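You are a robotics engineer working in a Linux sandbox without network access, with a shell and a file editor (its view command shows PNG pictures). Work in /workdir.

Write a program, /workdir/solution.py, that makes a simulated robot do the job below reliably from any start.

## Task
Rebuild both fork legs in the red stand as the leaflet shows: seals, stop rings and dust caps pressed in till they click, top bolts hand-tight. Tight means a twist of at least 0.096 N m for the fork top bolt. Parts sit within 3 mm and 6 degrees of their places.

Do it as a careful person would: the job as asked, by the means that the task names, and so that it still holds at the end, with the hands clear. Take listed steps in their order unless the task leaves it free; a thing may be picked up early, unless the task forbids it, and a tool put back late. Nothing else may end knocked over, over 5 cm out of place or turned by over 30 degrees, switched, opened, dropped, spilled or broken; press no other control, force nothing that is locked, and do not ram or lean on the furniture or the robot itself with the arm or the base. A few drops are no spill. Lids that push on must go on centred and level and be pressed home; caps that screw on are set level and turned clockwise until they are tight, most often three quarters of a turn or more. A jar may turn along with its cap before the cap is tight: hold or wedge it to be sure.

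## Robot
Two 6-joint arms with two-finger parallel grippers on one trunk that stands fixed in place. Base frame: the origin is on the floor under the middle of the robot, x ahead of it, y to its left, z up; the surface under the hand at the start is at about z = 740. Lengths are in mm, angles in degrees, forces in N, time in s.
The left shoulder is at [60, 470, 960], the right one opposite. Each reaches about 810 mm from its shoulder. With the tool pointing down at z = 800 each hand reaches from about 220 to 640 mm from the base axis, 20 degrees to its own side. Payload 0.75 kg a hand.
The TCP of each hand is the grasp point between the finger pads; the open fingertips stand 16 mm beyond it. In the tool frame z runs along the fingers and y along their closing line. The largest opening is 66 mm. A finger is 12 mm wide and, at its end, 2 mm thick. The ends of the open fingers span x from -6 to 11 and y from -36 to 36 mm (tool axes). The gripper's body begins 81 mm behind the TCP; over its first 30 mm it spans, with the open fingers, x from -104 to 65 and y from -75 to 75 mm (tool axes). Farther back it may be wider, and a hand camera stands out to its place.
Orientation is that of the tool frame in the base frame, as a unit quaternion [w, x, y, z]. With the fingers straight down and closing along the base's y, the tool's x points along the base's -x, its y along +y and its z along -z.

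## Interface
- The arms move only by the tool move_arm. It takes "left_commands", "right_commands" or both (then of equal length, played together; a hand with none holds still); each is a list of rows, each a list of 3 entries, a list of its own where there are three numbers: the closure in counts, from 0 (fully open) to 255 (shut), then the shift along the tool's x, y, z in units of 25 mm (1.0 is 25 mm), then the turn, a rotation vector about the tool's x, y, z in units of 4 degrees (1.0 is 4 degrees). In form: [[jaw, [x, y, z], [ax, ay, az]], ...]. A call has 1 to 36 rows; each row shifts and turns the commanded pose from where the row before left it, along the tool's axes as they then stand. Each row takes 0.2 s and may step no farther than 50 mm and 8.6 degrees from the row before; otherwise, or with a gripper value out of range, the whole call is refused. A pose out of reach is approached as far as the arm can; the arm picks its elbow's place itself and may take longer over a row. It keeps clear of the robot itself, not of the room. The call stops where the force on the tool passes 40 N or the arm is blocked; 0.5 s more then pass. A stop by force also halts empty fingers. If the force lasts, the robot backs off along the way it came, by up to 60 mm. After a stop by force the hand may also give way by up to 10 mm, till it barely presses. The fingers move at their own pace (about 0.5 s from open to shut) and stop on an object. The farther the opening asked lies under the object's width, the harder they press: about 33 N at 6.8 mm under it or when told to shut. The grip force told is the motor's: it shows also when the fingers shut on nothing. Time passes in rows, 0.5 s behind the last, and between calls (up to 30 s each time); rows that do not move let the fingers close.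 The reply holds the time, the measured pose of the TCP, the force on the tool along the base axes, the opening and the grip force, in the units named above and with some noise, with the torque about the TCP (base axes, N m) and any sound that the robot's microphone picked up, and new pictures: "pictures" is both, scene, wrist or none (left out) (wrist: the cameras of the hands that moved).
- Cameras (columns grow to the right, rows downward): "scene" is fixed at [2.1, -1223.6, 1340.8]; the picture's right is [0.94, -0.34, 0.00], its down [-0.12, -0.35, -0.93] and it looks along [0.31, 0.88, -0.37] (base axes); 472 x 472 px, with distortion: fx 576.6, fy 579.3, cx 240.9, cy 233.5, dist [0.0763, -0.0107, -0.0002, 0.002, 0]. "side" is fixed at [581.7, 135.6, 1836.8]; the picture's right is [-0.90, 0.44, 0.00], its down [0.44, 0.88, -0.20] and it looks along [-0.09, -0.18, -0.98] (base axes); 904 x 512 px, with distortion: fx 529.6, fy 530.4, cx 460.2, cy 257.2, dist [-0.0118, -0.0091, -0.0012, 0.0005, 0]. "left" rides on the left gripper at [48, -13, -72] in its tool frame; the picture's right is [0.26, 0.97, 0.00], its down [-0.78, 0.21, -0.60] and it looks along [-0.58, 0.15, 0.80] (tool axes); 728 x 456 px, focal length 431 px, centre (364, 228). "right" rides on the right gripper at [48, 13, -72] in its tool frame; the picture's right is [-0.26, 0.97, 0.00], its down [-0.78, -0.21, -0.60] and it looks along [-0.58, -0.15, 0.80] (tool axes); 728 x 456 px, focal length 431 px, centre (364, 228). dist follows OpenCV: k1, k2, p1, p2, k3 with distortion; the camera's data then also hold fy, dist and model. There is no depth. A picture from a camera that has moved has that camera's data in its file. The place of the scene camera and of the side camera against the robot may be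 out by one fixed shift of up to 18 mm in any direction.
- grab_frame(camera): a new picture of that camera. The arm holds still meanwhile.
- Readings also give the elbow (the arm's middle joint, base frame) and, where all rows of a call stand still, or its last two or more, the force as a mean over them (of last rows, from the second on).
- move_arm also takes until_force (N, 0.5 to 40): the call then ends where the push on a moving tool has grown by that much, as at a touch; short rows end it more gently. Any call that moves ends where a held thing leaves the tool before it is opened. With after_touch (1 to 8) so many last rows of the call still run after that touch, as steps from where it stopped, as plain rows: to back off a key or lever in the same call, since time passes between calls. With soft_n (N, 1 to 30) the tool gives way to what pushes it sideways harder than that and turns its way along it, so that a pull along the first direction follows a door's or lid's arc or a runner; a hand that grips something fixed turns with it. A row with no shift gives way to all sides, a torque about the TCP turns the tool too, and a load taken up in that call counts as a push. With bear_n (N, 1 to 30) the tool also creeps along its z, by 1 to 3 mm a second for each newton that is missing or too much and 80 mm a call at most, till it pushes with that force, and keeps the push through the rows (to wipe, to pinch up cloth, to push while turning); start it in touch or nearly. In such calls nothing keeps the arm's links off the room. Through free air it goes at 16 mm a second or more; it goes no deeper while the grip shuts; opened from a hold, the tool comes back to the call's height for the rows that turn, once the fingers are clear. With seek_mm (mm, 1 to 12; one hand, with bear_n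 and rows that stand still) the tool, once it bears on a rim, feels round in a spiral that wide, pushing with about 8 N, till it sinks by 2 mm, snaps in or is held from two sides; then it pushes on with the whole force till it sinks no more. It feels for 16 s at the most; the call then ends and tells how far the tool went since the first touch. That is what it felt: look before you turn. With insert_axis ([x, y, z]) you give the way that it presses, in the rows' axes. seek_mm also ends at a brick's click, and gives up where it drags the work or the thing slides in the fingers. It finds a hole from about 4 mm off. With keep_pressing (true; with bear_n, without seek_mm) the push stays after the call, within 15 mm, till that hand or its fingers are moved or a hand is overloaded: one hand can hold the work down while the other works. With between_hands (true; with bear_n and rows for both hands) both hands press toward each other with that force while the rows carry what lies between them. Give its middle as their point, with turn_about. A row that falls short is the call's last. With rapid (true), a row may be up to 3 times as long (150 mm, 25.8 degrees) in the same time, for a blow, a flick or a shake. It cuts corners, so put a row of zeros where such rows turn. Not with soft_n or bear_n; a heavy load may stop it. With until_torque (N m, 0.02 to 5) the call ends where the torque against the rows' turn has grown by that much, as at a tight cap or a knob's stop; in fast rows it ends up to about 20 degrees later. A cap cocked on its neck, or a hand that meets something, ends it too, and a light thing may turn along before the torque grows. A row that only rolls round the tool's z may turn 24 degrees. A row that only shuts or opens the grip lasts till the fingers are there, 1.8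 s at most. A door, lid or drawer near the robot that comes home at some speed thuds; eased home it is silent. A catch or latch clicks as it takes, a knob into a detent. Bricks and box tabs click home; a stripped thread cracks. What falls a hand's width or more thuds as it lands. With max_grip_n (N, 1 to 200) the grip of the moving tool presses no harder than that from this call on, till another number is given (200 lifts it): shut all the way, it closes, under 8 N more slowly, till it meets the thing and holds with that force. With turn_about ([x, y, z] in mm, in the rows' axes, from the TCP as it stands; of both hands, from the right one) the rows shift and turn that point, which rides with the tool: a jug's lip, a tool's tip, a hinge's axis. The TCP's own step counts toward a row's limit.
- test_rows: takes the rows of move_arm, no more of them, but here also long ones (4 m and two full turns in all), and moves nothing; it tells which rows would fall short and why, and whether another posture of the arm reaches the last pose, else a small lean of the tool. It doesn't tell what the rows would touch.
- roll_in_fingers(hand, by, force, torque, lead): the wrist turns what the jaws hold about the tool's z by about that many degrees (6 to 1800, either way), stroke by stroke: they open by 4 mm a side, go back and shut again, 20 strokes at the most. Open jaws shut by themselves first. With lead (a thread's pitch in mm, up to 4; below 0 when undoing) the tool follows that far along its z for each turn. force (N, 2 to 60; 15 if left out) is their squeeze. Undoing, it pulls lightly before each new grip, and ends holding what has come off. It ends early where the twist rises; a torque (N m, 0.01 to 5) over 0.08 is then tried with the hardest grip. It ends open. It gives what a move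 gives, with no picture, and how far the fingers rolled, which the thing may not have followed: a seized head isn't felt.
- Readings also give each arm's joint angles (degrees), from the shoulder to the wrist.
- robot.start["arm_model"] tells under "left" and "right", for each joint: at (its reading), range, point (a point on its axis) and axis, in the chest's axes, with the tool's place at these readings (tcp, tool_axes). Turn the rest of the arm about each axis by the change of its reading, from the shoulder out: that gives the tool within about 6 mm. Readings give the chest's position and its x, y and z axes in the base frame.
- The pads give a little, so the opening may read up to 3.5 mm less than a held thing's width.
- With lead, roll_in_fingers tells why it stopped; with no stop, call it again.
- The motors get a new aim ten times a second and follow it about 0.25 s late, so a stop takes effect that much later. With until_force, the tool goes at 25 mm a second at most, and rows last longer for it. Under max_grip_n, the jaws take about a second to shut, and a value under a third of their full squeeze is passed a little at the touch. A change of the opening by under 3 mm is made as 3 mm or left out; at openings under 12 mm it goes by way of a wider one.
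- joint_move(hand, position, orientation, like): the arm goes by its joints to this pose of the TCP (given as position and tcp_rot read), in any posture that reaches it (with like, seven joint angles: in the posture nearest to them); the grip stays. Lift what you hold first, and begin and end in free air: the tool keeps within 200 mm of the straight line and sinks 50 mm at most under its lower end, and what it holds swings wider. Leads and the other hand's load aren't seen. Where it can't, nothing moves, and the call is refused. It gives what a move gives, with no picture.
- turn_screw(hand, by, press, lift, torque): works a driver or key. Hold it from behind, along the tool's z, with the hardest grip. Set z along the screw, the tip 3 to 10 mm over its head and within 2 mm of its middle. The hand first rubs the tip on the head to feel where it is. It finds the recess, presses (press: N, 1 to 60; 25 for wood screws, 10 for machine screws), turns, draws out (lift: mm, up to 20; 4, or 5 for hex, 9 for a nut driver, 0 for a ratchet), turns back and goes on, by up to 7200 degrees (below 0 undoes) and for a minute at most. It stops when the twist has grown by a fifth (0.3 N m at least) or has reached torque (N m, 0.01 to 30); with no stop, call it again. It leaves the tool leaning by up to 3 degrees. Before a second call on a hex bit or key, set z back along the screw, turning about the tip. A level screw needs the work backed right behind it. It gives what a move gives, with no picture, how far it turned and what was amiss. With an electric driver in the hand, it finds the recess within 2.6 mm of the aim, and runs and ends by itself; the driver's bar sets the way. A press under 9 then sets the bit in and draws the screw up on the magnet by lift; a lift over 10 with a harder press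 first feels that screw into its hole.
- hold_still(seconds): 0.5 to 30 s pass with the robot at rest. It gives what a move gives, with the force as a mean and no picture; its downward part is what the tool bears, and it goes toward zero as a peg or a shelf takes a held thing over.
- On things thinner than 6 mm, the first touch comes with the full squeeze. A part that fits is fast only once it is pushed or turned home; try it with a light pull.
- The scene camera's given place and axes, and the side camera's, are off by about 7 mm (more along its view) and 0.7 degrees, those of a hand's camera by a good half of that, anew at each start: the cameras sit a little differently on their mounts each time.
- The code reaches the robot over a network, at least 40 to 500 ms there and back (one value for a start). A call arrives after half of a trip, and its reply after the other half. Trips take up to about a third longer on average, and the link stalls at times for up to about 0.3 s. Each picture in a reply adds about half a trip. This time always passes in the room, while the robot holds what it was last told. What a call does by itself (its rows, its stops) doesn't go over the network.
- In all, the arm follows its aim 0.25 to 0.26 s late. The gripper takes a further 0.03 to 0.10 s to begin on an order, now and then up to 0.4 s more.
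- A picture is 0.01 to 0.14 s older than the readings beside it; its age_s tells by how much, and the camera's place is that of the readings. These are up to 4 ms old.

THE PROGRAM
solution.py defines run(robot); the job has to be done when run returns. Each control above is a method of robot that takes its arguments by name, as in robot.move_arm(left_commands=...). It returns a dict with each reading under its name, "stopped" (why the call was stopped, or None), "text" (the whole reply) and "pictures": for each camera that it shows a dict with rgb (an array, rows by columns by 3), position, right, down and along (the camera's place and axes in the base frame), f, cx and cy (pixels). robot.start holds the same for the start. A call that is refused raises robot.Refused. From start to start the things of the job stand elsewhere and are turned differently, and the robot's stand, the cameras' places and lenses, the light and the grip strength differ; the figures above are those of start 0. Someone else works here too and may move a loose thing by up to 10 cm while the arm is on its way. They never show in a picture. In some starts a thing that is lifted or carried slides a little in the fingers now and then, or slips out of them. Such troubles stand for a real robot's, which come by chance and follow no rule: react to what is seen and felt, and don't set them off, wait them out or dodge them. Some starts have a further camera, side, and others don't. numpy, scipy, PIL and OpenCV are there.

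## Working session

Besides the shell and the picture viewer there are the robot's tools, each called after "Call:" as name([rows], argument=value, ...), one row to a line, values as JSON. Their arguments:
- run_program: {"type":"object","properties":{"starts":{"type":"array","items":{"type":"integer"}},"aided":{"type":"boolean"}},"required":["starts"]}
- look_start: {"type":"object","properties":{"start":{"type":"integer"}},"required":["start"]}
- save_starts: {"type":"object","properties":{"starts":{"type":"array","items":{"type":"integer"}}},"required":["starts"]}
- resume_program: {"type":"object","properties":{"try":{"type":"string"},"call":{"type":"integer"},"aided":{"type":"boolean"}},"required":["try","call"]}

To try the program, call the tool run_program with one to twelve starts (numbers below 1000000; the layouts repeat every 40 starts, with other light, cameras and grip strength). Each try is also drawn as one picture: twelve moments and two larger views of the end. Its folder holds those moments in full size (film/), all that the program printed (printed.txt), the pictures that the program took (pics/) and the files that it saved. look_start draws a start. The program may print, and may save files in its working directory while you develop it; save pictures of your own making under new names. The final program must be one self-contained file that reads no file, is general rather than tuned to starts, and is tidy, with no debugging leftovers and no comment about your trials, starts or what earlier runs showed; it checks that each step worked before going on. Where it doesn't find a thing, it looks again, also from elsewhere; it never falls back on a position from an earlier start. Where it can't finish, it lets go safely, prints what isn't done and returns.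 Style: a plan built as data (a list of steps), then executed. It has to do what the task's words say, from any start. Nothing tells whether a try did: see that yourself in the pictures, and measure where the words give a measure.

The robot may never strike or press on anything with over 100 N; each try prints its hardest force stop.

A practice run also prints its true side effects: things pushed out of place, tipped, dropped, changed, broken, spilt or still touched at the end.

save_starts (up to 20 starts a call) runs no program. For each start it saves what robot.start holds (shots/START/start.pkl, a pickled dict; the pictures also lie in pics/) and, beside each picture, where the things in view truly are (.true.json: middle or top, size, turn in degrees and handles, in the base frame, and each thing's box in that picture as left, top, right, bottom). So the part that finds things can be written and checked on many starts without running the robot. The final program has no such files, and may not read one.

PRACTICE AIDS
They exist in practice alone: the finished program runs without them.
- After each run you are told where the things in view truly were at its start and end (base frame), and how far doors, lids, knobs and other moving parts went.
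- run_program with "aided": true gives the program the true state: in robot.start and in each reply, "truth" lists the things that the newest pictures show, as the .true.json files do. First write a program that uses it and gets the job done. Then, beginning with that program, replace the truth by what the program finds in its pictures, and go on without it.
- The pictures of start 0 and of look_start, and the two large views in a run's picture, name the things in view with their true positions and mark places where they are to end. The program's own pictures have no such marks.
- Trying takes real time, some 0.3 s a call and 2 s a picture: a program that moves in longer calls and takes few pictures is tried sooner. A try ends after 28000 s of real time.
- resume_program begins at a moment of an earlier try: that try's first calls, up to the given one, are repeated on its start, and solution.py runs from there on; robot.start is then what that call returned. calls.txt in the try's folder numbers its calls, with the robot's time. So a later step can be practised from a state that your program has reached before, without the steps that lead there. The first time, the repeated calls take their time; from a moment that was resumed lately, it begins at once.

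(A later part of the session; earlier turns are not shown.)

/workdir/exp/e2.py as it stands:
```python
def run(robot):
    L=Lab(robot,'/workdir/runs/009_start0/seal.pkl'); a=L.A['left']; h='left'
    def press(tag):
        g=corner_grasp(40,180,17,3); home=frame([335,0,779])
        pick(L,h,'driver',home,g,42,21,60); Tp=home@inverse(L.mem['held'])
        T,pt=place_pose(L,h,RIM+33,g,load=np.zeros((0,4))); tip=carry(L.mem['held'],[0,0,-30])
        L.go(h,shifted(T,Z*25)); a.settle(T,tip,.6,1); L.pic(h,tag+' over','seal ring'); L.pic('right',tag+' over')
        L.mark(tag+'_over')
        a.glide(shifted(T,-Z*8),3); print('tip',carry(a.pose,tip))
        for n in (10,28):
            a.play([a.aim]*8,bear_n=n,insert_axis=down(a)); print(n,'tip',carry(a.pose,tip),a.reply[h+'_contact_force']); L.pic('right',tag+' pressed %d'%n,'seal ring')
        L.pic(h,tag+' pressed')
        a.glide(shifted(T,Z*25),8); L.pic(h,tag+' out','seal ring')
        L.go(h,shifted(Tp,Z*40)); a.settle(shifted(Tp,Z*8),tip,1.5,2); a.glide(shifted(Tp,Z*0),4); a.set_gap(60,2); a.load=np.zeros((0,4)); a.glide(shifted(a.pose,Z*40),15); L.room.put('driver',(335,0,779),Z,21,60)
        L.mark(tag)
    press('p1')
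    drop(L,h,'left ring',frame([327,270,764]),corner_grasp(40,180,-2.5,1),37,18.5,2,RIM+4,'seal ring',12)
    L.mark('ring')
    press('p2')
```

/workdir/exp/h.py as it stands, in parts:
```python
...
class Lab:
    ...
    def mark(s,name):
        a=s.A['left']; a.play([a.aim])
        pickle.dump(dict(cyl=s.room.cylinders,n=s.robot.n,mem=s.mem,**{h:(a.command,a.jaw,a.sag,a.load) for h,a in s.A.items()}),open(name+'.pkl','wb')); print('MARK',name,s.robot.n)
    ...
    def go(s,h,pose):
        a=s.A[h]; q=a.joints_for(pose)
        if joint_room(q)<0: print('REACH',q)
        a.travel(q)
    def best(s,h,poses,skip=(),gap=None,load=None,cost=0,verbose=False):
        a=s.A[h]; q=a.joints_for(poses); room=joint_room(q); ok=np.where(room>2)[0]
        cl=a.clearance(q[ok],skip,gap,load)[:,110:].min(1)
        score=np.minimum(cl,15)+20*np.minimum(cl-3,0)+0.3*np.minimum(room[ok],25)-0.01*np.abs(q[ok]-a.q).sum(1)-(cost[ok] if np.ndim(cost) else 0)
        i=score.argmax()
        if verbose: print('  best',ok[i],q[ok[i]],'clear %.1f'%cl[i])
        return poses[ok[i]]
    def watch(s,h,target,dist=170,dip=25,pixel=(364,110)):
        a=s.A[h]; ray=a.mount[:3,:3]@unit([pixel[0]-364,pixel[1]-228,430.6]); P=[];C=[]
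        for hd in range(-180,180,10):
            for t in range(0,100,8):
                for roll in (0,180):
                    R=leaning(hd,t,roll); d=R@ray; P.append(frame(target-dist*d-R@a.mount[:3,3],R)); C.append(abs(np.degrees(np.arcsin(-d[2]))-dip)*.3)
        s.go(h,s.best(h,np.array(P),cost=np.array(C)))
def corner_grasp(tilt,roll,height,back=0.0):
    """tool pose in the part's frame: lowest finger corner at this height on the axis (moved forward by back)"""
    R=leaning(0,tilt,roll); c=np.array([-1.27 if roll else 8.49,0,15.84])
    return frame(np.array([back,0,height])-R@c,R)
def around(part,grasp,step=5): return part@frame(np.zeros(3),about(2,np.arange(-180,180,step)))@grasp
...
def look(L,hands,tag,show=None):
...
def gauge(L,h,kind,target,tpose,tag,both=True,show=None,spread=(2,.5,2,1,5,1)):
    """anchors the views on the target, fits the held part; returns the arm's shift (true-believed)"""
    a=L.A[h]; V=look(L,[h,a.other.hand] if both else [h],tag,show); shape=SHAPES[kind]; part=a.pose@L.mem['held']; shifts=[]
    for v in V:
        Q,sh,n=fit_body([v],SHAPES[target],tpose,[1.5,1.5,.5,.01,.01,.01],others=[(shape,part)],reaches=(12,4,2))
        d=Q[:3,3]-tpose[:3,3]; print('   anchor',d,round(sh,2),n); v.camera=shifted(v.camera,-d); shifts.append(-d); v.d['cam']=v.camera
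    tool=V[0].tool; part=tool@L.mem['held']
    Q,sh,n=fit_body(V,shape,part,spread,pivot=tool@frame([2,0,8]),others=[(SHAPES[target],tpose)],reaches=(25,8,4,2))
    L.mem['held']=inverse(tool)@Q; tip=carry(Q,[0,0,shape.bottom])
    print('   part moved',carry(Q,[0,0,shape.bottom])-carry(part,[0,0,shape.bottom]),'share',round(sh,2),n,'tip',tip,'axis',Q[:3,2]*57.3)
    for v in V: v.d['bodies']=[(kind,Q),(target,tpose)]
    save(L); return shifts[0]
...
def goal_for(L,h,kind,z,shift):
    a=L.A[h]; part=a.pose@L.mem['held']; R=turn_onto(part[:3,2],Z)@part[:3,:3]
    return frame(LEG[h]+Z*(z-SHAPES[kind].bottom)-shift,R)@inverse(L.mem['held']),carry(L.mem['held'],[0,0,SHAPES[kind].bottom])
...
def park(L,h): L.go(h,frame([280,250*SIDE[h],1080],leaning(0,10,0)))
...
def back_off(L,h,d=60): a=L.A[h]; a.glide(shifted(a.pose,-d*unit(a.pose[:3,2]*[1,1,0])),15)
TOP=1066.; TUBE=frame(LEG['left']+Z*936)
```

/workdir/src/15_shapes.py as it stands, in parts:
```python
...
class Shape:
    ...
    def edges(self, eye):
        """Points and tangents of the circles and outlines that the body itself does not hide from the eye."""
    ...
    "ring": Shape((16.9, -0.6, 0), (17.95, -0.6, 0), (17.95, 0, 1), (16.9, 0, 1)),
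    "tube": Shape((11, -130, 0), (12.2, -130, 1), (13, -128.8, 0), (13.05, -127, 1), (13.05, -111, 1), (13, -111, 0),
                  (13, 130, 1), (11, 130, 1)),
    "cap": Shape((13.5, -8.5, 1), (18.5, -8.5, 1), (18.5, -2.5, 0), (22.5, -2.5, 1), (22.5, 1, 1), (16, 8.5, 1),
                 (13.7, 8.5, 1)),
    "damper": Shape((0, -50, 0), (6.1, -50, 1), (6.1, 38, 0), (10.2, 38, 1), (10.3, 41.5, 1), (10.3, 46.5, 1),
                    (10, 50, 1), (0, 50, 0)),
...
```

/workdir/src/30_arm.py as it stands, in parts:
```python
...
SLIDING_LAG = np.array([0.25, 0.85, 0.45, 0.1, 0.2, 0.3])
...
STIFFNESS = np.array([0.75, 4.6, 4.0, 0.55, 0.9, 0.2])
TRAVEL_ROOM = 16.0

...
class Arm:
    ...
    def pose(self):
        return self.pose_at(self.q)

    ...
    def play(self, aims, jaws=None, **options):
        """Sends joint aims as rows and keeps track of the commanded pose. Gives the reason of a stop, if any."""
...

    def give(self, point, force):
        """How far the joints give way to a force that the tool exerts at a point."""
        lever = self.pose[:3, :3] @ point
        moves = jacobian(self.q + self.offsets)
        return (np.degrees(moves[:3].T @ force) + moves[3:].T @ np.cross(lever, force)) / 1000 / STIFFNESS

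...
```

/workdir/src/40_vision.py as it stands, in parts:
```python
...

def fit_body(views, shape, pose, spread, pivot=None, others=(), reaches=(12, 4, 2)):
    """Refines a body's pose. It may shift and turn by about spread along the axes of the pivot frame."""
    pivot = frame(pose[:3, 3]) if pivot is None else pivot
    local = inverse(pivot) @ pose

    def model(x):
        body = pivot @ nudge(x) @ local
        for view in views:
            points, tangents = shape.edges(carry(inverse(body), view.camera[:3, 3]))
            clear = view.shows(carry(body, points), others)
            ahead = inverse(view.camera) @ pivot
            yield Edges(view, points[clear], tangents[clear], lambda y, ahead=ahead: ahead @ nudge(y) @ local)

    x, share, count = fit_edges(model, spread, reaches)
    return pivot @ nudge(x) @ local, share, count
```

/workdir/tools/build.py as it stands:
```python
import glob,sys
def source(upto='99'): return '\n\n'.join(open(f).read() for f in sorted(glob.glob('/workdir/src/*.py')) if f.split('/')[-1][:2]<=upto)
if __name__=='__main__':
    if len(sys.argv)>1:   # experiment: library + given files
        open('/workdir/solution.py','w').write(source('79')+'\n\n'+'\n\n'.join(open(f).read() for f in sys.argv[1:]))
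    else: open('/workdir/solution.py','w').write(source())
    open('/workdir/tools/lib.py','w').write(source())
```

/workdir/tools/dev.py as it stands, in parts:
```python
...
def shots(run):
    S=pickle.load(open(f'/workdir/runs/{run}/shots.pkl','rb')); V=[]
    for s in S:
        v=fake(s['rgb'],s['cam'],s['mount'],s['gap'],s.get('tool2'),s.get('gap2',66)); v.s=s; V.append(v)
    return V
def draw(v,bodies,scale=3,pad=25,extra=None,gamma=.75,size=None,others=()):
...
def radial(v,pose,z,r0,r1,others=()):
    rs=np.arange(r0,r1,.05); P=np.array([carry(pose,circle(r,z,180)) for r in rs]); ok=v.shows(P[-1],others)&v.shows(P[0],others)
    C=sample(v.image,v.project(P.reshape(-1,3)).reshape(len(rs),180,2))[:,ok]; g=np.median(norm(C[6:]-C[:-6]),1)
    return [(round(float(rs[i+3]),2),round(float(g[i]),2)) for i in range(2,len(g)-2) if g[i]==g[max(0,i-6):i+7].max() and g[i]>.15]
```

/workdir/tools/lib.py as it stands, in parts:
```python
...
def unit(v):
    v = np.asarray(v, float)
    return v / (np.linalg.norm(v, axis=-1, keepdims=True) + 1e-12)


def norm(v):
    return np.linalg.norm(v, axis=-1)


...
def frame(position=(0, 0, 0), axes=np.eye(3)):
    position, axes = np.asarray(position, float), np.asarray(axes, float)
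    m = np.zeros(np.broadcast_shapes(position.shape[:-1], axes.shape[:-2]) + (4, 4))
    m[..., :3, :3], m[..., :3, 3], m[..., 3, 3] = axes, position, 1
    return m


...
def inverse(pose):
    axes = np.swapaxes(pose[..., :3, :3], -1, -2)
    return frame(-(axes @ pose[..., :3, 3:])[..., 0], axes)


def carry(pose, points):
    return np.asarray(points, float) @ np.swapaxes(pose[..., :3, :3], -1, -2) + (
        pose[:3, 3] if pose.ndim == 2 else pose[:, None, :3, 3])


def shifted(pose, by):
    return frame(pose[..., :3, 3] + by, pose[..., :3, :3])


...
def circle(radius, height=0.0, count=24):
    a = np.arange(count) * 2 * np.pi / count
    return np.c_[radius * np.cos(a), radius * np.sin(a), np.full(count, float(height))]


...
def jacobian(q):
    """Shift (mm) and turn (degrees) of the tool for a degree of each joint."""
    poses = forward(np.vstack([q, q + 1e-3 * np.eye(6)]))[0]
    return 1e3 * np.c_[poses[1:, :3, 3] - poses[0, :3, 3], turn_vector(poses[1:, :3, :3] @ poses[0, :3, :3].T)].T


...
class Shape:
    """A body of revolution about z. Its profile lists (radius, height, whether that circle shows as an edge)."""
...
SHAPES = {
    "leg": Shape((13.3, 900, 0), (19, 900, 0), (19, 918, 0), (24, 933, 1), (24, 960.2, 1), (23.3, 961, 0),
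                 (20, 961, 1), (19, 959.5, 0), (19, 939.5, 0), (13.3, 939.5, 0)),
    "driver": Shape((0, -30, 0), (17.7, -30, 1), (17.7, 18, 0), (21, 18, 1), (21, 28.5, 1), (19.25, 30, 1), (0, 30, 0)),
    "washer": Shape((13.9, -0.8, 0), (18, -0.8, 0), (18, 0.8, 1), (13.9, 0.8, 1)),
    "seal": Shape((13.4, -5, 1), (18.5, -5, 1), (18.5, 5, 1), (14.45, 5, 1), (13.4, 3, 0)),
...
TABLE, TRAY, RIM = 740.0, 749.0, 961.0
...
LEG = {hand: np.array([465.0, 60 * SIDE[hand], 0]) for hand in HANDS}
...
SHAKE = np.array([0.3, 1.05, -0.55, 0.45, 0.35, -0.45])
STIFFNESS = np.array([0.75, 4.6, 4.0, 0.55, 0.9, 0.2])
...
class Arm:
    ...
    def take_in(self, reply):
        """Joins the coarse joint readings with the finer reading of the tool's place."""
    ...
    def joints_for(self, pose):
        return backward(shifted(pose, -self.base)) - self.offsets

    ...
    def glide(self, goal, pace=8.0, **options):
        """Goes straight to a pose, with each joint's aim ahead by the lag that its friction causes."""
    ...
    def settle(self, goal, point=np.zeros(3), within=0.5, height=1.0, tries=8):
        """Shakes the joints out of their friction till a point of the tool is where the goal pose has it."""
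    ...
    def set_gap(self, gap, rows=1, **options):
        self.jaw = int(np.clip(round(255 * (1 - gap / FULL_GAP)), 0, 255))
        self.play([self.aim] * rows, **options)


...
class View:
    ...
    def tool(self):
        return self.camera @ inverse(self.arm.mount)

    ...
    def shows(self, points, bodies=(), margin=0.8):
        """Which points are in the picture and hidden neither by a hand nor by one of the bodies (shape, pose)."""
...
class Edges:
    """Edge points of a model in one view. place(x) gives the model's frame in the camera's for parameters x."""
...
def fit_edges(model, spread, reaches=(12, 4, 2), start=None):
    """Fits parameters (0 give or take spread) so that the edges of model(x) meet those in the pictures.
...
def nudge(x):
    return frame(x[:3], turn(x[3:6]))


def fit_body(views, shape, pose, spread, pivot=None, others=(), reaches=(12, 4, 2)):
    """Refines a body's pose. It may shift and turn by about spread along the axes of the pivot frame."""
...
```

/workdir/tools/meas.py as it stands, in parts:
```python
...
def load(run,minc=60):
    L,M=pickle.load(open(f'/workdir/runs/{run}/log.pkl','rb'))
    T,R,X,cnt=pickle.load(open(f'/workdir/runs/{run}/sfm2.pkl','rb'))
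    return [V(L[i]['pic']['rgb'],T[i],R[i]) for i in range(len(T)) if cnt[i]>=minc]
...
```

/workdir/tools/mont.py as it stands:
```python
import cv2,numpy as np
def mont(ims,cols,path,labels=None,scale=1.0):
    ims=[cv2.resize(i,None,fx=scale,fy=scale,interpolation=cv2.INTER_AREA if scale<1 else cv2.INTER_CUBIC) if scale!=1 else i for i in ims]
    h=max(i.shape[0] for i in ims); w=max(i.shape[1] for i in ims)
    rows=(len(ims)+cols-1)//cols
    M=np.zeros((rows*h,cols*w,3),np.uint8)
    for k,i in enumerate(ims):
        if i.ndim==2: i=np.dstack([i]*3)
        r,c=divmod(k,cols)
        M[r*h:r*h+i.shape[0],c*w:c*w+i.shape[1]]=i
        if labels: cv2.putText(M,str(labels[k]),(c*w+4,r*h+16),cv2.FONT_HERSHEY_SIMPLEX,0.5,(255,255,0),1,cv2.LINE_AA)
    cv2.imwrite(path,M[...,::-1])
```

```bash
cd /workdir && export OMP_NUM_THREADS=1 && python3 - <<'EOF'
p='src/30_arm.py'; s=open(p).read()
s=s.replace("TRAVEL_ROOM = 16.0","CREEP_TIME = 28.0\nTRAVEL_ROOM = 16.0")
s=s.replace('''    def give(self''','''    def creep(self, goal, point, within=0.2, height=0.4, tries=8):
        """Closes the last millimetres without a jolt: inside their friction the joints slowly follow their aims."""
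        for _ in range(tries):
            miss = carry(goal, point) - carry(self.pose, point)
            if norm(miss[:2]) < within and abs(miss[2]) < height:
                return True
            moves = jacobian(self.q + self.offsets)
            at_point = (moves[:3] + np.cross(np.radians(moves[3:].T), self.pose[:3, :3] @ point).T) * SLIDING_LAG
            weight = np.array([3.0, 3, 1])
            pull = np.linalg.lstsq(np.vstack([at_point * weight[:, None], 0.3 * np.eye(6)]),
                                   np.r_[miss * weight, np.zeros(6)], rcond=None)[0]
            seconds = CREEP_TIME * np.abs(pull).max() / 0.6
            rows = int(np.clip(seconds / 0.2, 8, 34))
            pull *= SLIDING_LAG * min(1.0, rows * 0.2 / seconds)
            self.play([self.q + self.sag + pull * CREEP_TIME / (rows * 0.2)] * rows + [self.q + self.sag + pull])
        return False

    def give(self''')
open(p,'w').write(s)
EOF
cat > /tmp/m3.py <<'EOF'
exec(open('/workdir/tools/dev.py').read())
V=shots('018_start0'); W=shots('017_start0'); ims=[]
top=Shape((10.5,100,0),(13,100,0),(13,129.4,1),(12.4,130,0),(11,130,1),(10.5,129,0))
T=frame(LEG['left']+Z*936)
for v in (W[10],V[2],V[3]):
    o=[(SHAPES['cap'],v.s['bodies'][0][1])] if v.s['bodies'] else []
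    Q,sh,n=fit_body([v],top,T,[1,1,.3,.01,.01,.01],others=o)
    print(Q[:3,3],sh,n,v.camera[:3,3],radial(v,Q,130,9,15,o))
    e=np.vstack([carry(Q,circle(r,130,16)) for r in (11,13)]); ims.append(draw(v,[],extra=e,size=500,pad=10,gamma=.6))
for v in (V[3],V[2],V[0]):
    Q,sh,n=fit_body([v],SHAPES['cap'],v.s['bodies'][0][1],[1,1,1,2,2,.01]); print(Q[:3,3],sh,n)
    ims.append(draw(v,[(SHAPES['cap'],Q)],size=500,pad=10,gamma=.45))
mont(ims,3,'/workdir/view/a.png')
EOF
timeout 200 python3 /tmp/m3.py
```

```text
[464.33  60.75 935.87] 0.5923076923076923 77 [ 444.15  165.29 1148.37] [(11.45, 3.47), (12.65, 1.27), (13.25, 1.14)]
[465.01  60.01 935.93] 0.6507936507936508 41 [ 467.81  101.99 1174.45] [(11.0, 2.07), (12.2, 1.51), (13.2, 1.36)]
[464.87  59.94 936.25] 0.8742138364779874 139 [ 341.83   -4.2  1098.91] [(10.95, 0.8)]
[ 463.59   59.27 1083.36] 0.7515923566878981 118
[ 464.5    58.66 1083.09] 0.5378151260504201 128
[280.31 209.33 754.26] 0.6653846153846154 173
```

View /workdir/view/a.png

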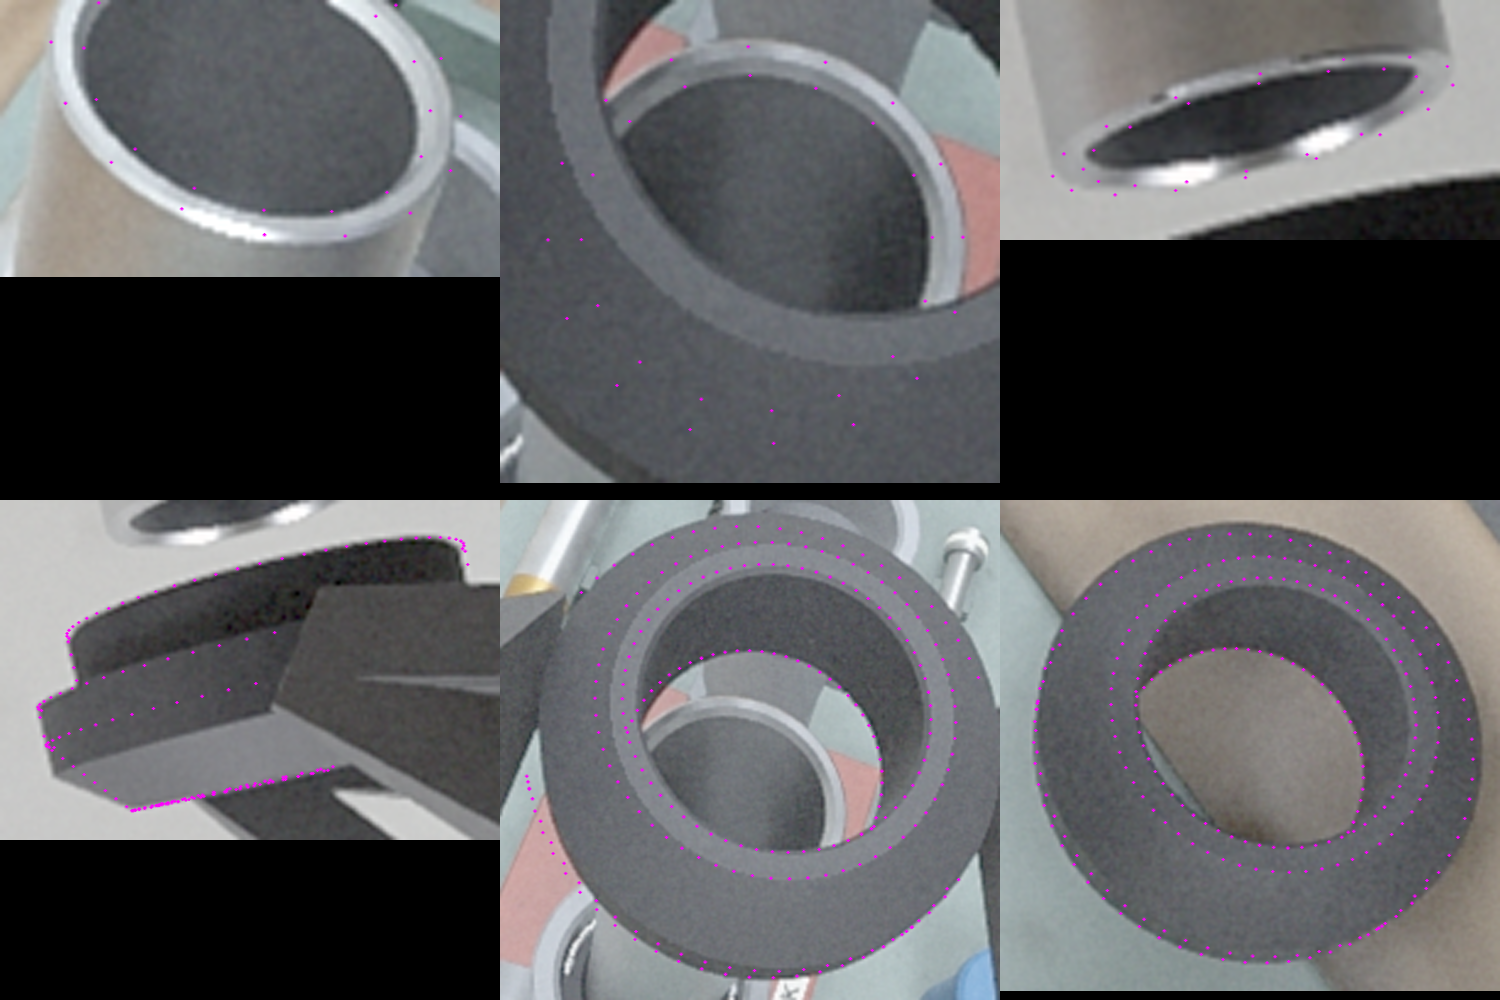

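```bash
cd /workdir && export OMP_NUM_THREADS=1 && python3 - <<'EOF'
p='src/15_shapes.py'; s=open(p).read()
a=s.index('    "tube": Shape'); b=s.index('    "damper"')
s=s[:a]+'''    "tube": Shape((11, -130, 0), (12.2, -130, 1), (13, -128.8, 0), (13.05, -127, 1), (13.05, -111, 1), (13, -111, 0),
                  (13, 129.3, 1), (12.2, 130, 0), (11.05, 130, 1)),
    "cap": Shape((13.5, -8.5, 1), (17.6, -8.5, 1), (18.3, -7.5, 0), (18.3, -2.5, 0), (22.5, -2.5, 1), (22.5, 3.3, 1),
                 (16, 8.5, 1), (13.5, 8.5, 1)),
'''+s[b:]
open(p,'w').write(s)
EOF
cat > /tmp/m3.py <<'EOF'
exec(open('/workdir/tools/dev.py').read())
V=shots('018_start0'); U=shots('015_start0'); W=shots('009_start0')
for v,k,P,circ in ((V[0],'cap',None,0),(V[2],'cap',None,0),(V[4],'cap',None,0),(U[32],'cap',U[32].s['tool']@inverse(U[30].s['tool'])@frame([305,-439,749]),0)):
    P=v.s['bodies'][0][1] if P is None else P
    z=P[:3,2]; y=unit(v.tool[:3,1]-z*(z@v.tool[:3,1])); P=frame(P[:3,3],np.c_[np.cross(y,z),y,z]); S=SHAPES[k]
    def model(x,P=P):
        pts,t=S.edges(carry(inverse(P@nudge(x)),v.camera[:3,3])); c=v.shows(carry(P@nudge(x),pts)); pts,t=pts[c],t[c]; r=norm(pts[:,:2])
        for lo,hi in ((0,14.5),(14.5,17),(17,30)):
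            m=(r>lo)&(r<=hi); rr=r[m].mean()
            yield Edges(v,pts[m],t[m],lambda y,rr=rr:inverse(v.camera)@P@nudge(y)@np.diag([1+y[6]/rr,1+y[7]/rr,1,1]))
    x,sh,n=fit_edges(model,[1,1,.7,2,2,.01,1,1],(12,8,4,2)); print(v.gap,x,round(sh,2),n,carry(inverse(v.tool),(P@nudge(x))[:3,3]),carry(P@nudge(x),[0,0,-8.5]))
EOF
timeout 200 python3 /tmp/m3.py
```

```text
61.3 [ 0.04 -0.05  0.32  0.16 -0.58 -0.    0.04 -0.04] 0.8 209 [-17.8    9.05  33.51] [283.36 209.34 746.65]
42.1 [-0.36  0.65 -0.65 -0.23  0.39  0.    0.24 -0.66] 0.88 215 [-0.05  0.77 12.49] [ 463.67   58.07 1074.12]
42.1 [-0.55  0.93 -1.25  0.02  0.58  0.    0.1  -0.74] 0.83 202 [ 0.41  0.72 11.85] [ 463.51   57.97 1067.19]
41.1 [ 0.44 -2.88 -0.79  0.44  0.14 -0.    0.22 -0.99] 0.79 194 [-2.93 -0.09 17.78] [347.67 -53.09 991.71]
```

```bash
cd /workdir && export OMP_NUM_THREADS=1 && python3 - <<'EOF'
p='src/40_vision.py'; s=open(p).read()
s=s.replace("def fit_body(views, shape, pose, spread, pivot=None, others=(), reaches=(12, 4, 2)):","def fit_body(views, shape, pose, spread, pivot=None, others=(), reaches=(12, 4, 2), stretch=np.eye(3)):")
s=s.replace("            clear = view.shows(carry(body, points), others)\n","            points = points @ stretch\n            clear = view.shows(carry(body, points), others)\n")
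open(p,'w').write(s)
p='exp/h.py'; s=open(p).read()
s=s.replace("    Q,sh,n=fit_body(V,shape,part,spread,","    st=np.eye(3)\n    if kind in('cap','seal'):\n        u=L.mem['held'][1,:3]*[1,1,0]; w=np.cross(Z,u); k=1-a.gap/(2*shape.radius); st=st-.5*k*np.outer(u,u)+.1*k*np.outer(w,w)\n    Q,sh,n=fit_body(V,shape,part,spread,stretch=st,")
s=s.replace("[1.5,1.5,.5,.01,.01,.01]","[1.5,1.5,.7,.01,.01,.01]")
open(p,'w').write(s)
EOF
cat > exp/e11.py <<'EOF'
def run(robot):
    L=Lab(robot,'/workdir/runs/018_start0/cap_over.pkl'); a=L.A['left']; h='left'
    a.glide(shifted(a.pose,Z*4),4); a.settle(a.pose,np.zeros(3),1,1)
    for z in (4,3,.8):
        s=gauge(L,h,'cap','tube',TUBE,'cap over',show='cap',spread=(1.5,1,1.5,1,3,1)); T,tip=goal_for(L,h,'cap',TOP+z,s); n=L.robot.n; ok=a.creep(T,tip); print('creep',ok,L.robot.n-n,carry(a.pose,tip)-carry(T,tip))
    s=gauge(L,h,'cap','tube',TUBE,'cap at',show='cap',spread=(1.5,1,1.5,1,3,1))
    L.mem['T']=T; L.mark('cap_at')
    a.set_gap(58,2); a.load=np.zeros((0,4)); look(L,[h,'right'],'free','cap tube')
    back_off(L,h); L.watch('right',LEG[h]+Z*RIM,140,15,(380,120)); look(L,[h,'right'],'away','cap tube')
    L.mark('cap_on')
EOF
python3 tools/build.py exp/h.py exp/e11.py
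```

```text
(no output)
```

Call:
resume_program(try="018_start0", call=297, aided=true)

```text
start 0: the program ran to its end; ended at 961 s after 40 calls; force stops 0; side effects: none; picture: runs/021_start0/film.png
truly, at the start (base frame, mm): backing washer middle [327.0, 135.0, 764.0], turned -90.0 degrees; chrome fork tube middle [564.0, 225.0, 768.0], turned 0.0 degrees; damper rod middle [394.0, 180.0, 761.0], turned 0.0 degrees; short fork spring middle [504.0, 200.0, 764.0], turned 0.0 degrees; spring spacer middle [312.0, 63.0, 762.0], turned -65.0 degrees; backing washer middle [327.0, -135.0, 764.0], turned -90.0 degrees; chrome fork tube middle [564.0, -225.0, 768.0], turned -180.0 degrees; damper rod middle [394.0, -180.0, 761.0], turned 180.0 degrees; short fork spring middle [504.0, -200.0, 764.0], turned 180.0 degrees; spring spacer middle [389.0, -430.0, 753.0], turned 122.0 degrees; fork oil seal middle [499.0, 313.0, 754.0], turned -107.0 degrees; wire stop ring middle [327.0, 270.0, 764.0], turned -90.0 degrees; fork dust cap middle [281.0, 209.0, 754.0], turned 61.0 degrees; fork top bolt middle [442.0, 270.0, 761.0], turned -159.0 degrees; fork oil seal middle [277.0, -294.0, 750.0], turned -59.0 degrees; wire stop ring middle [327.0, -270.0, 764.0], turned -90.0 degrees
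truly, at the end (base frame, mm): chrome fork tube middle [465.0, 60.0, 936.0], turned 123.0 degrees; damper rod middle [393.0, 180.0, 761.0], turned 0.0 degrees; short fork spring middle [504.0, 200.0, 764.0], turned 0.0 degrees; spring spacer middle [312.0, 63.0, 762.0], turned -65.0 degrees; backing washer middle [327.0, -135.0, 764.0], turned -90.0 degrees; chrome fork tube middle [564.0, -225.0, 768.0], turned -180.0 degrees; damper rod middle [393.0, -180.0, 761.0], turned 180.0 degrees; short fork spring middle [504.0, -200.0, 764.0], turned -180.0 degrees; spring spacer middle [389.0, -430.0, 753.0], turned 122.0 degrees; fork oil seal middle [465.0, 60.0, 947.0], turned -112.0 degrees; wire stop ring middle [464.0, 60.0, 953.0], turned -61.0 degrees; fork dust cap middle [465.0, 60.0, 965.0], turned 117.0 degrees; fork top bolt middle [442.0, 270.0, 761.0], turned -159.0 degrees; fork oil seal middle [277.0, -294.0, 750.0], turned -59.0 degrees; wire stop ring middle [327.0, -270.0, 764.0], turned -90.0 degrees; fork dust cap middle [305.0, -439.0, 749.0], turned -173.0 degrees
  1 cap over [('cap', [464.0, 62.0, 1079.0], 1, 113.0)]
   anchor [-0.84  0.95  0.14] 0.53 120
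   anchor [-0.3   1.24  0.33] 0.86 95
   part moved [-0.7  -0.48 -0.34] share 0.61 244 tip [ 464.57   61.45 1070.26] axis [-0.75  1.41 57.28]
creep False 8 [-0.    0.46  1.56]
  3 cap over [('cap', [464.0, 61.0, 1080.0], 2, 113.0)]
   anchor [-0.81  0.65 -0.24] 0.56 124
   anchor [-0.5   1.04  0.37] 0.83 103
   part moved [-0.03 -0.34 -0.55] share 0.73 294 tip [ 464.92   60.48 1071.5 ] axis [-0.95  1.41 57.27]
creep False 8 [-0.33  0.47  1.4 ]
  5 cap over [('cap', [464.0, 61.0, 1079.0], 2, 113.0)]
   anchor [-0.2   0.5   0.33] 0.53 118
   anchor [-0.24  1.16  0.29] 0.9 95
   part moved [0.21 0.18 0.43] share 0.68 271 tip [ 464.27   60.71 1070.57] axis [-0.88  1.11 57.28]
creep False 8 [-0.44  0.93  0.53]
  7 cap at [('cap', [464.0, 61.0, 1076.0], 1, 113.0)]
   anchor [-0.67 -0.33  0.71] 0.49 118
   anchor [-0.01  1.25  0.34] 0.89 62
   part moved [-0.17 -0.59 -1.25] share 0.67 268 tip [ 464.93   61.06 1066.09] axis [-0.88  1.86 57.26]
MARK cap_at 331
  9 free [('tube', [465.0, 60.0, 936.0], 0, 123.0), ('cap', [465.0, 60.0, 965.0], 0, 117.0)]
  11 away [('tube', [465.0, 60.0, 936.0], 0, 123.0), ('cap', [465.0, 60.0, 965.0], 0, 117.0)]
MARK cap_on 337
```

```bash
cd /workdir && export OMP_NUM_THREADS=1
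cat > exp/e12.py <<'EOF'
def run(robot):
    L=Lab(robot); h='left'; a=L.A[h]; park(L,'right'); pt=np.array([0,0,12.]); rng=np.random.default_rng(0)
    var={0:(1.7,.9,8,1),1:(1.3,.8,8,1),2:(1.3,.7,14,1),3:(1.05,.6,8,2)}
    for base in (frame(LEG[h]+Z*1085),frame([600,0,1075])):
        T=L.best(h,around(base,corner_grasp(60,180,-3,3)),verbose=True); L.go(h,T); a.settle(T)
        for k,(hi,lo,n,rep) in var.items():
            G=shifted(T,rng.normal(0,1.5,3)); target=a.joints_for(G); out=[]
            for attempt in range(6):
                c=target+a.sag; sw=np.repeat(np.linspace(hi,lo,n)*(-1)**np.arange(n),rep)
                a.play([c]+[c+s*SHAKE for s in sw]+[c]); m=carry(a.pose,pt)-carry(G,pt); out.append('%.1f,%.1f,%.1f'%tuple(m))
                a.sag=a.sag+(.7 if attempt<2 else .4)*(target-a.q)
            print(k,' | '.join(out),a.sag)
EOF
python3 tools/build.py exp/h.py exp/e12.py
```

```text
(no output)
```

Call:
run_program(starts=[0])

```text
start 0: the program ran to its end; ended at 214 s after 61 calls; force stops 0; side effects: none; picture: runs/022_start0/film.png
truly, at the start (base frame, mm): backing washer middle [327.0, 135.0, 764.0], turned -90.0 degrees; chrome fork tube middle [564.0, 225.0, 768.0], turned 0.0 degrees; damper rod middle [394.0, 180.0, 761.0], turned 0.0 degrees; short fork spring middle [504.0, 200.0, 764.0], turned 0.0 degrees; spring spacer middle [312.0, 63.0, 762.0], turned -65.0 degrees; backing washer middle [327.0, -135.0, 764.0], turned -90.0 degrees; chrome fork tube middle [564.0, -225.0, 768.0], turned -180.0 degrees; damper rod middle [394.0, -180.0, 761.0], turned 180.0 degrees; short fork spring middle [504.0, -200.0, 764.0], turned 180.0 degrees; spring spacer middle [389.0, -430.0, 753.0], turned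 122.0 degrees; fork oil seal middle [499.0, 313.0, 754.0], turned -107.0 degrees; wire stop ring middle [327.0, 270.0, 764.0], turned -90.0 degrees; fork dust cap middle [281.0, 209.0, 754.0], turned 61.0 degrees; fork top bolt middle [442.0, 270.0, 761.0], turned -159.0 degrees; fork oil seal middle [277.0, -294.0, 750.0], turned -59.0 degrees; wire stop ring middle [327.0, -270.0, 764.0], turned -90.0 degrees
truly, at the end (base frame, mm): backing washer middle [327.0, 135.0, 764.0], turned -90.0 degrees; chrome fork tube middle [564.0, 225.0, 768.0], turned 0.0 degrees; damper rod middle [394.0, 180.0, 761.0], turned 0.0 degrees; short fork spring middle [504.0, 200.0, 764.0], turned 0.0 degrees; spring spacer middle [312.0, 63.0, 762.0], turned -65.0 degrees; backing washer middle [327.0, -135.0, 764.0], turned -90.0 degrees; chrome fork tube middle [564.0, -225.0, 768.0], turned -180.0 degrees; damper rod middle [394.0, -180.0, 761.0], turned 180.0 degrees; short fork spring middle [504.0, -200.0, 764.0], turned 180.0 degrees; spring spacer middle [389.0, -430.0, 753.0], turned 122.0 degrees; fork oil seal middle [499.0, 313.0, 754.0], turned -107.0 degrees; wire stop ring middle [327.0, 270.0, 764.0], turned -90.0 degrees; fork dust cap middle [281.0, 209.0, 754.0], turned 61.0 degrees; fork top bolt middle [442.0, 270.0, 761.0], turned -159.0 degrees; fork oil seal middle [277.0, -294.0, 750.0], turned -59.0 degrees; wire stop ring middle [327.0, -270.0, 764.0], turned -90.0 degrees
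  best 16 [-27.96  28.57  62.1  -58.11  75.2  -96.71] clear 40.0
0 -0.9,-0.7,-0.6 | -0.1,-0.2,-2.6 | 0.4,1.1,3.1 | -0.5,0.1,1.8 | -0.7,-1.1,-2.4 | 0.1,-0.6,2.3 [-0.15 -0.32 -0.51  0.42  0.   -0.29]
1 0.2,-0.4,1.5 | 0.4,-0.2,-0.7 | -0.2,0.2,-0.8 | -0.4,0.7,-1.3 | 0.1,0.0,0.7 | 0.4,0.1,-0.6 [-0.2  -0.49 -0.3   0.52 -0.17 -0.31]
2 -0.3,-0.2,2.1 | 0.5,0.4,0.1 | -0.2,0.3,-1.8 | -0.1,0.0,-2.8 | -0.2,0.0,-1.0 | -0.4,0.5,-0.8 [-0.22 -0.38 -0.63  0.49 -0.07 -0.5 ]
3 1.0,-1.1,-3.5 | 0.9,1.3,0.3 | -0.8,-1.0,-1.0 | -0.2,-0.4,1.7 | 0.6,-0.1,-1.5 | 0.6,-0.4,2.0 [-0.23 -0.66 -0.52  0.55  0.14 -0.31]
  best 24 [ -34.97   44.36   36.28  -30.08   47.05 -142.47] clear 40.0
0 0.2,0.8,-3.0 | -0.1,1.0,4.7 | -1.0,0.4,0.3 | -1.0,-0.2,3.4 | -0.7,-0.5,6.1 | 0.0,-0.8,3.6 [-0.03 -0.61 -0.57  0.44  0.18 -0.12]
1 0.4,1.4,3.7 | 1.0,0.5,-0.8 | -0.3,-0.7,1.7 | 0.3,0.5,-9.6 | 0.6,1.0,0.6 | -0.2,-0.1,-1.6 [-0.22 -0.54 -1.02  0.77  0.41 -0.44]
2 -0.0,-0.8,2.9 | -0.2,0.1,-4.9 | 0.2,0.5,2.2 | -0.6,0.1,-8.3 | -0.1,-0.1,5.7 | -0.6,-0.2,4.6 [-0.14 -0.6  -0.77  0.51  0.19 -0.22]
3 -2.0,-0.4,7.7 | 0.4,0.3,-2.1 | 0.4,0.2,3.9 | 0.3,-0.5,-0.8 | 0.3,-0.1,1.9 | 0.3,-1.9,-4.6 [-0.03 -0.75  0.16  0.18 -0.23  0.23]
```

```bash
cd /workdir && export OMP_NUM_THREADS=1 && cat > exp/e12.py <<'EOF'
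def run(robot):
    L=Lab(robot); h='left'; a=L.A[h]; park(L,'right'); log=[]
    W=np.array([.3,1.,.6,.4,.4,.45])
    for base,t in ((frame(LEG[h]+Z*1085),60),(frame([600,0,1075]),60),(frame([330,250,790]),40)):
        T=L.best(h,around(base,corner_grasp(t,180,-3,3)),verbose=True); L.go(h,T); c=a.joints_for(T); last=c
        for k in list(np.arange(.5,2.6,.25))+list(np.arange(2,-2.6,-.5))+[2.,-2.]:
            aim=c+k*W; n=2 if abs(aim-last).max()<2 else 12
            a.play(list(np.linspace(last,aim,n+1)[1:])); last=aim; log.append((k,aim-c,a.q-c,c))
    pickle.dump(log,open('hyst.pkl','wb'))
EOF
python3 tools/build.py exp/h.py exp/e12.py
```

```text
(no output)
```

Call:
run_program(starts=[0])

```text
start 0: the program ran to its end; ended at 112 s after 67 calls; force stops 0; side effects: none; picture: runs/023_start0/film.png
truly, at the start (base frame, mm): backing washer middle [327.0, 135.0, 764.0], turned -90.0 degrees; chrome fork tube middle [564.0, 225.0, 768.0], turned 0.0 degrees; damper rod middle [394.0, 180.0, 761.0], turned 0.0 degrees; short fork spring middle [504.0, 200.0, 764.0], turned 0.0 degrees; spring spacer middle [312.0, 63.0, 762.0], turned -65.0 degrees; backing washer middle [327.0, -135.0, 764.0], turned -90.0 degrees; chrome fork tube middle [564.0, -225.0, 768.0], turned -180.0 degrees; damper rod middle [394.0, -180.0, 761.0], turned 180.0 degrees; short fork spring middle [504.0, -200.0, 764.0], turned 180.0 degrees; spring spacer middle [389.0, -430.0, 753.0], turned 122.0 degrees; fork oil seal middle [499.0, 313.0, 754.0], turned -107.0 degrees; wire stop ring middle [327.0, 270.0, 764.0], turned -90.0 degrees; fork dust cap middle [281.0, 209.0, 754.0], turned 61.0 degrees; fork top bolt middle [442.0, 270.0, 761.0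], turned -159.0 degrees; fork oil seal middle [277.0, -294.0, 750.0], turned -59.0 degrees; wire stop ring middle [327.0, -270.0, 764.0], turned -90.0 degrees
truly, at the end (base frame, mm): backing washer middle [327.0, 135.0, 764.0], turned -90.0 degrees; chrome fork tube middle [564.0, 225.0, 768.0], turned 0.0 degrees; damper rod middle [394.0, 180.0, 761.0], turned 0.0 degrees; short fork spring middle [504.0, 200.0, 764.0], turned 0.0 degrees; spring spacer middle [312.0, 63.0, 762.0], turned -65.0 degrees; backing washer middle [327.0, -135.0, 764.0], turned -90.0 degrees; chrome fork tube middle [564.0, -225.0, 768.0], turned -180.0 degrees; damper rod middle [394.0, -180.0, 761.0], turned 180.0 degrees; short fork spring middle [504.0, -200.0, 764.0], turned 180.0 degrees; spring spacer middle [389.0, -430.0, 753.0], turned 122.0 degrees; fork oil seal middle [499.0, 313.0, 754.0], turned -107.0 degrees; wire stop ring middle [327.0, 270.0, 764.0], turned -90.0 degrees; fork dust cap middle [281.0, 209.0, 754.0], turned 61.0 degrees; fork top bolt middle [442.0, 270.0, 761.0], turned -159.0 degrees; fork oil seal middle [277.0, -294.0, 750.0], turned -59.0 degrees; wire stop ring middle [327.0, -270.0, 764.0], turned -90.0 degrees
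  best 16 [-27.96  28.57  62.1  -58.11  75.2  -96.71] clear 40.0
  best 24 [ -34.97   44.36   36.28  -30.08   47.05 -142.47] clear 40.0
  best 6 [-21.78  33.85 103.98 -30.91  73.34 -31.65] clear 40.0
```

```bash
cd /workdir && python3 - <<'EOF'
import pickle,numpy as np
L=pickle.load(open('runs/023_start0/hyst.pkl','rb')); n=len(L)//3
f=lambda v:' '.join('%4d'%round(100*x) for x in v)
for i in range(n): print('%5.2f'%L[i][0],' || '.join(f(L[i+k*n][1]-L[i+k*n][2]) for k in range(3)))
EOF
```

```text
 0.50   -2   73  -30   54    7  -40 ||   -8   57  -78   82   10  -22 ||  -10   70  -27   64  -13  -60
 0.75   -5   43  -10   41  -12    7 ||    1   50  -59   71   22  -31 ||    1   72   -7   71  -10  -29
 1.00   -9   57    3   46   -7  -35 ||   -1   33  -21   71  -26  -31 ||    9   94   -6   67    7  -20
 1.25  -12   34   22   35  -36  -14 ||    3   58  -39   52    9  -31 ||   18   70    6   78  -12  -48
 1.50   -5   58   -4   47  -21  -32 ||   -1   50  -26   92   -2  -49 ||   26   78    3   71   -9  -35
 1.75  -13   76  -62   61   -1  -32 ||    4   49  -72   53   18  -11 ||   32   98  -20   71    2  -26
 2.00   -5   61  -39   42   -3  -17 ||    1   65  -57   62   15  -27 ||   34  101  -30   78   11  -43
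 2.25   -2   78  -31   54    4  -38 ||    7   39   -8   43  -27  -11 ||   28   78  -17   79   15  -41
 2.50   -2   53  -12   41   -5    5 ||    3   11   43   -1  -49   50 ||   38   97  -33   75   22  -43
 2.00  -18    2  -14   16  -50   23 ||  -12  -37    7   47  -39  -20 ||   18   38  -35   55  -25  -54
 1.50  -34  -47  -30   26  -69    1 ||  -30  -89   33   32  -84  -11 ||    5  -12  -50   42  -34  -44
 1.00  -34  -97  -55   29  -31    5 ||  -41 -138   22   39  -74  -21 ||   -6  -59  -63   69  -41  -75
 0.50  -33 -144  -33   17  -51   15 ||  -43 -183    8   47  -58  -22 ||   -6 -105  -70   64  -17  -69
 0.00  -29 -188  -23   -4  -65   11 ||  -36 -173  -21   42  -36  -24 ||    5 -125  -33   46  -43  -41
-0.50  -38 -188  -31   15  -46    5 ||  -28 -198  -47   32  -53  -17 ||   -1  -84  -58   35  -18  -48
-1.00  -31 -204   26   -7  -65   43 ||  -37 -186   -4   43  -54   -1 ||   -5 -118  -65   53  -36  -49
-1.50  -34 -198    4   15  -45   14 ||  -29 -197    7    3  -41   27 ||    9 -126  -44   48  -48  -41
-2.00  -35 -169  -26   -2  -33   -5 ||  -28 -198  -29  -18  -52   37 ||    0 -112  -61   48  -45  -24
-2.50  -37 -185  -33   21  -35    0 ||  -35 -239  118   -7  -99   35 ||    7 -114  -58   54  -49  -35
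 2.00   10   72    4   48   16   -4 ||   -9   69   -7  109  -13  -47 ||   41   74   15   85   -3  -55
-2.00  -49 -168  -20   40  -36  -11 ||  -29 -213  -15   -8  -77   15 ||   -5 -126  -64   56  -16  -64
```

```bash
cd /workdir && export OMP_NUM_THREADS=1 && cat > /tmp/t.py <<'EOF'
exec(open('/workdir/tools/dev.py').read())
import re,ast
L=pickle.load(open('runs/023_start0/hyst.pkl','rb')); n=len(L)//3
rows=[]
for l in open('runs/023_start0/log.txt'):
    m=re.search(r"\{'left_commands': (\d+)\} ([\d.]+) (\[.*?\)\])",l)
    if m: rows.append((int(m.group(1)),ast.literal_eval(m.group(3))[0]))
print(len(rows))
f=lambda v:' '.join('%4d'%round(100*x) for x in v)
for k in (1,2):
    R=rows[k*(n+1)+1:(k+1)*(n+1)]
    for i in range(n):
        _,aim,q,c=L[k*n+i]; J=jacobian(q+c); F,M=np.array(R[i][1][1]),np.array(R[i][1][2])
        tau=np.degrees(J[:3].T@F)/1000+J[3:].T@M
        print(f(aim-q),' | ',f(-tau/STIFFNESS),' | ',f(aim-q+tau/STIFFNESS))
    print()
EOF
timeout 100 python3 /tmp/t.py
```

```text
66
  -8   57  -78   82   10  -22  |   279  -13  -72   10 -322   -2  |  -287   70   -6   73  332  -20
   1   50  -59   71   22  -31  |   143   -4  -60   -4 -281   20  |  -142   54    1   75  303  -50
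  -1   33  -21   71  -26  -31  |   254  -10  -65   16 -298   11  |  -255   43   44   55  272  -42
   3   58  -39   52    9  -31  |   -83   78   75   78  144   19  |    86  -20 -113  -26 -135  -50
  -1   50  -26   92   -2  -49  |    75   75   52   63   36  -31  |   -76  -25  -77   29  -38  -18
   4   49  -72   53   18  -11  |   -58   65   76   54  183  -26  |    62  -16 -148   -2 -165   15
   1   65  -57   62   15  -27  |    -2   56   55   72  113   20  |     3    9 -112  -10  -98  -47
   7   39   -8   43  -27  -11  |   218    1  -49   17 -251    7  |  -210   38   41   25  224  -18
   3   11   43   -1  -49   50  |   416  -33 -110   -5 -460  -22  |  -413   44  153    4  412   72
 -12  -37    7   47  -39  -20  |   -15   40   64   46  185  -19  |     2  -77  -56    1 -224   -1
 -30  -89   33   32  -84  -11  |   123  -62 -100  -56 -339   14  |  -152  -27  133   88  255  -25
 -41 -138   22   39  -74  -21  |    19  -65  -56  -80 -124  -39  |   -60  -73   78  118   50   18
 -43 -183    8   47  -58  -22  |  -362  -21   56  -61  338  -11  |   319 -162  -49  109 -395  -11
 -36 -173  -21   42  -36  -24  |  -385    9  116  -14  554  -13  |   349 -182 -137   56 -590  -11
 -28 -198  -47   32  -53  -17  |  -238  -78  -39 -107   12    3  |   210 -120   -8  140  -64  -20
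 -37 -186   -4   43  -54   -1  |  -483   -5  102  -50  533  -23  |   446 -181 -106   93 -588   21
 -29 -197    7    3  -41   27  |  -434  -25   68  -77  418  -28  |   405 -172  -61   80 -459   55
 -28 -198  -29  -18  -52   37  |  -210  -97  -46 -101   33   27  |   182 -101   17   83  -85    9
 -35 -239  118   -7  -99   35  |  -352  -14   76  -53  436  -47  |   317 -226   42   46 -535   82
  -9   69   -7  109  -13  -47  |   -86   80   70   83  139   47  |    77  -11  -77   27 -152  -93
 -29 -213  -15   -8  -77   15  |   -44  -78  -52 -102  -72  -62  |    15 -135   37   94   -5   77

 -10   70  -27   64  -13  -60  |    55    1  -76 -109 -208   12  |   -65   69   49  172  195  -72
   1   72   -7   71  -10  -29  |   -50   30   46  108   17    0  |    51   42  -52  -37  -27  -29
   9   94   -6   67    7  -20  |   -64   35   24   71  -24   33  |    74   59  -29   -4   31  -53
  18   70    6   78  -12  -48  |    45   20   -5   48  -43   22  |   -27   51   11   29   31  -70
  26   78    3   71   -9  -35  |    27   25    8   68   -8    7  |    -1   53   -5    2   -1  -42
  32   98  -20   71    2  -26  |    -9   35   16   83  -62   22  |    41   63  -36  -13   64  -48
  34  101  -30   78   11  -43  |    -2   36   26   85  -17   28  |    35   65  -56   -7   28  -72
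  28   78  -17   79   15  -41  |    11   19  -16    1  -60   -6  |    17   59   -2   78   75  -35
  38   97  -33   75   22  -43  |    19   30   11  102  -70   33  |    19   68  -44  -27   92  -76
  18   38  -35   55  -25  -54  |    73   -7  -66  -69 -194  -13  |   -55   45   30  124  168  -42
   5  -12  -50   42  -34  -44  |    15  -27  -68 -177 -134  -26  |   -10   15   19  218  100  -18
  -6  -59  -63   69  -41  -75  |    67  -40  -54 -124  -77   -5  |   -73  -19   -9  194   36  -70
  -6 -105  -70   64  -17  -69  |    -6  -44    1  -69   93  -46  |     0  -61  -72  133 -110  -23
   5 -125  -33   46  -43  -41  |   -50  -51  -14 -129  117   -5  |    56  -74  -19  174 -161  -36
  -1  -84  -58   35  -18  -48  |  -107  -40   24  -76  156  -20  |   106  -44  -82  111 -175  -28
  -5 -118  -65   53  -36  -49  |    37  -64  -36 -128   62  -16  |   -43  -55  -29  181  -98  -33
   9 -126  -44   48  -48  -41  |    19  -63  -33 -125   58  -13  |   -10  -64  -11  173 -106  -28
   0 -112  -61   48  -45  -24  |   -36  -55  -24 -137   69  -10  |    36  -57  -37  184 -114  -13
   7 -114  -58   54  -49  -35  |   -17  -53   -9  -86   87  -10  |    23  -61  -49  140 -136  -25
  41   74   15   85   -3  -55  |    18   40   36  135   19   38  |    24   34  -21  -50  -23  -92
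  -5 -126  -64   56  -16  -64  |    31  -61  -38 -129   62  -18  |   -37  -65  -26  185  -77  -46
```

```bash
cd /workdir && export OMP_NUM_THREADS=1 && cat > exp/e12.py <<'EOF'
def run(robot):
    L=Lab(robot); h='left'; a=L.A[h]; park(L,'right'); log=[]
    W=np.array([.3,1.,.6,.4,.4,.45]); f=lambda v:' '.join('%4d'%round(100*x) for x in v)
    T=L.best(h,around(frame([600,0,1075]),corner_grasp(60,180,-3,3)),verbose=True); L.go(h,T); c=a.joints_for(T)
    a.play(list(np.linspace(c,c+2.5*W,12))); c=c+2.5*W
    def rec(tag,aim): log.append((tag,aim-c,a.q-c,a.reply['left_joint angles'],a.reply['left_position'],a.reply['left_tcp_rot'],a.reply['left_contact_force']))
    rec('start',c)
    for i in range(4): L.robot.move_arm(left_commands=[[0,[0,0,0],[0,0,0]]]); r=L.robot.hold_still(seconds=.5); a.take_in(r); rec('still',c)
    for i in range(6): a.play([c+1e-4*(i+1)]); rec('tiny',c)
    for i in range(10): aim=c+np.array([.03*(i+1),0,0,0,0,0]); a.play([aim]); rec('waist',aim)
    d=aim
    for i in range(10): aim=d+np.array([0,0,0,0,0,.08*(i+1)]); a.play([aim]); rec('roll',aim)
    d=aim
    for i in range(10): aim=d+np.array([0,0,.08*(i+1),0,0,0]); a.play([aim]); rec('elbow',aim)
    pickle.dump(log,open('hyst.pkl','wb'))
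EOF
python3 tools/build.py exp/h.py exp/e12.py
```

```text
(no output)
```

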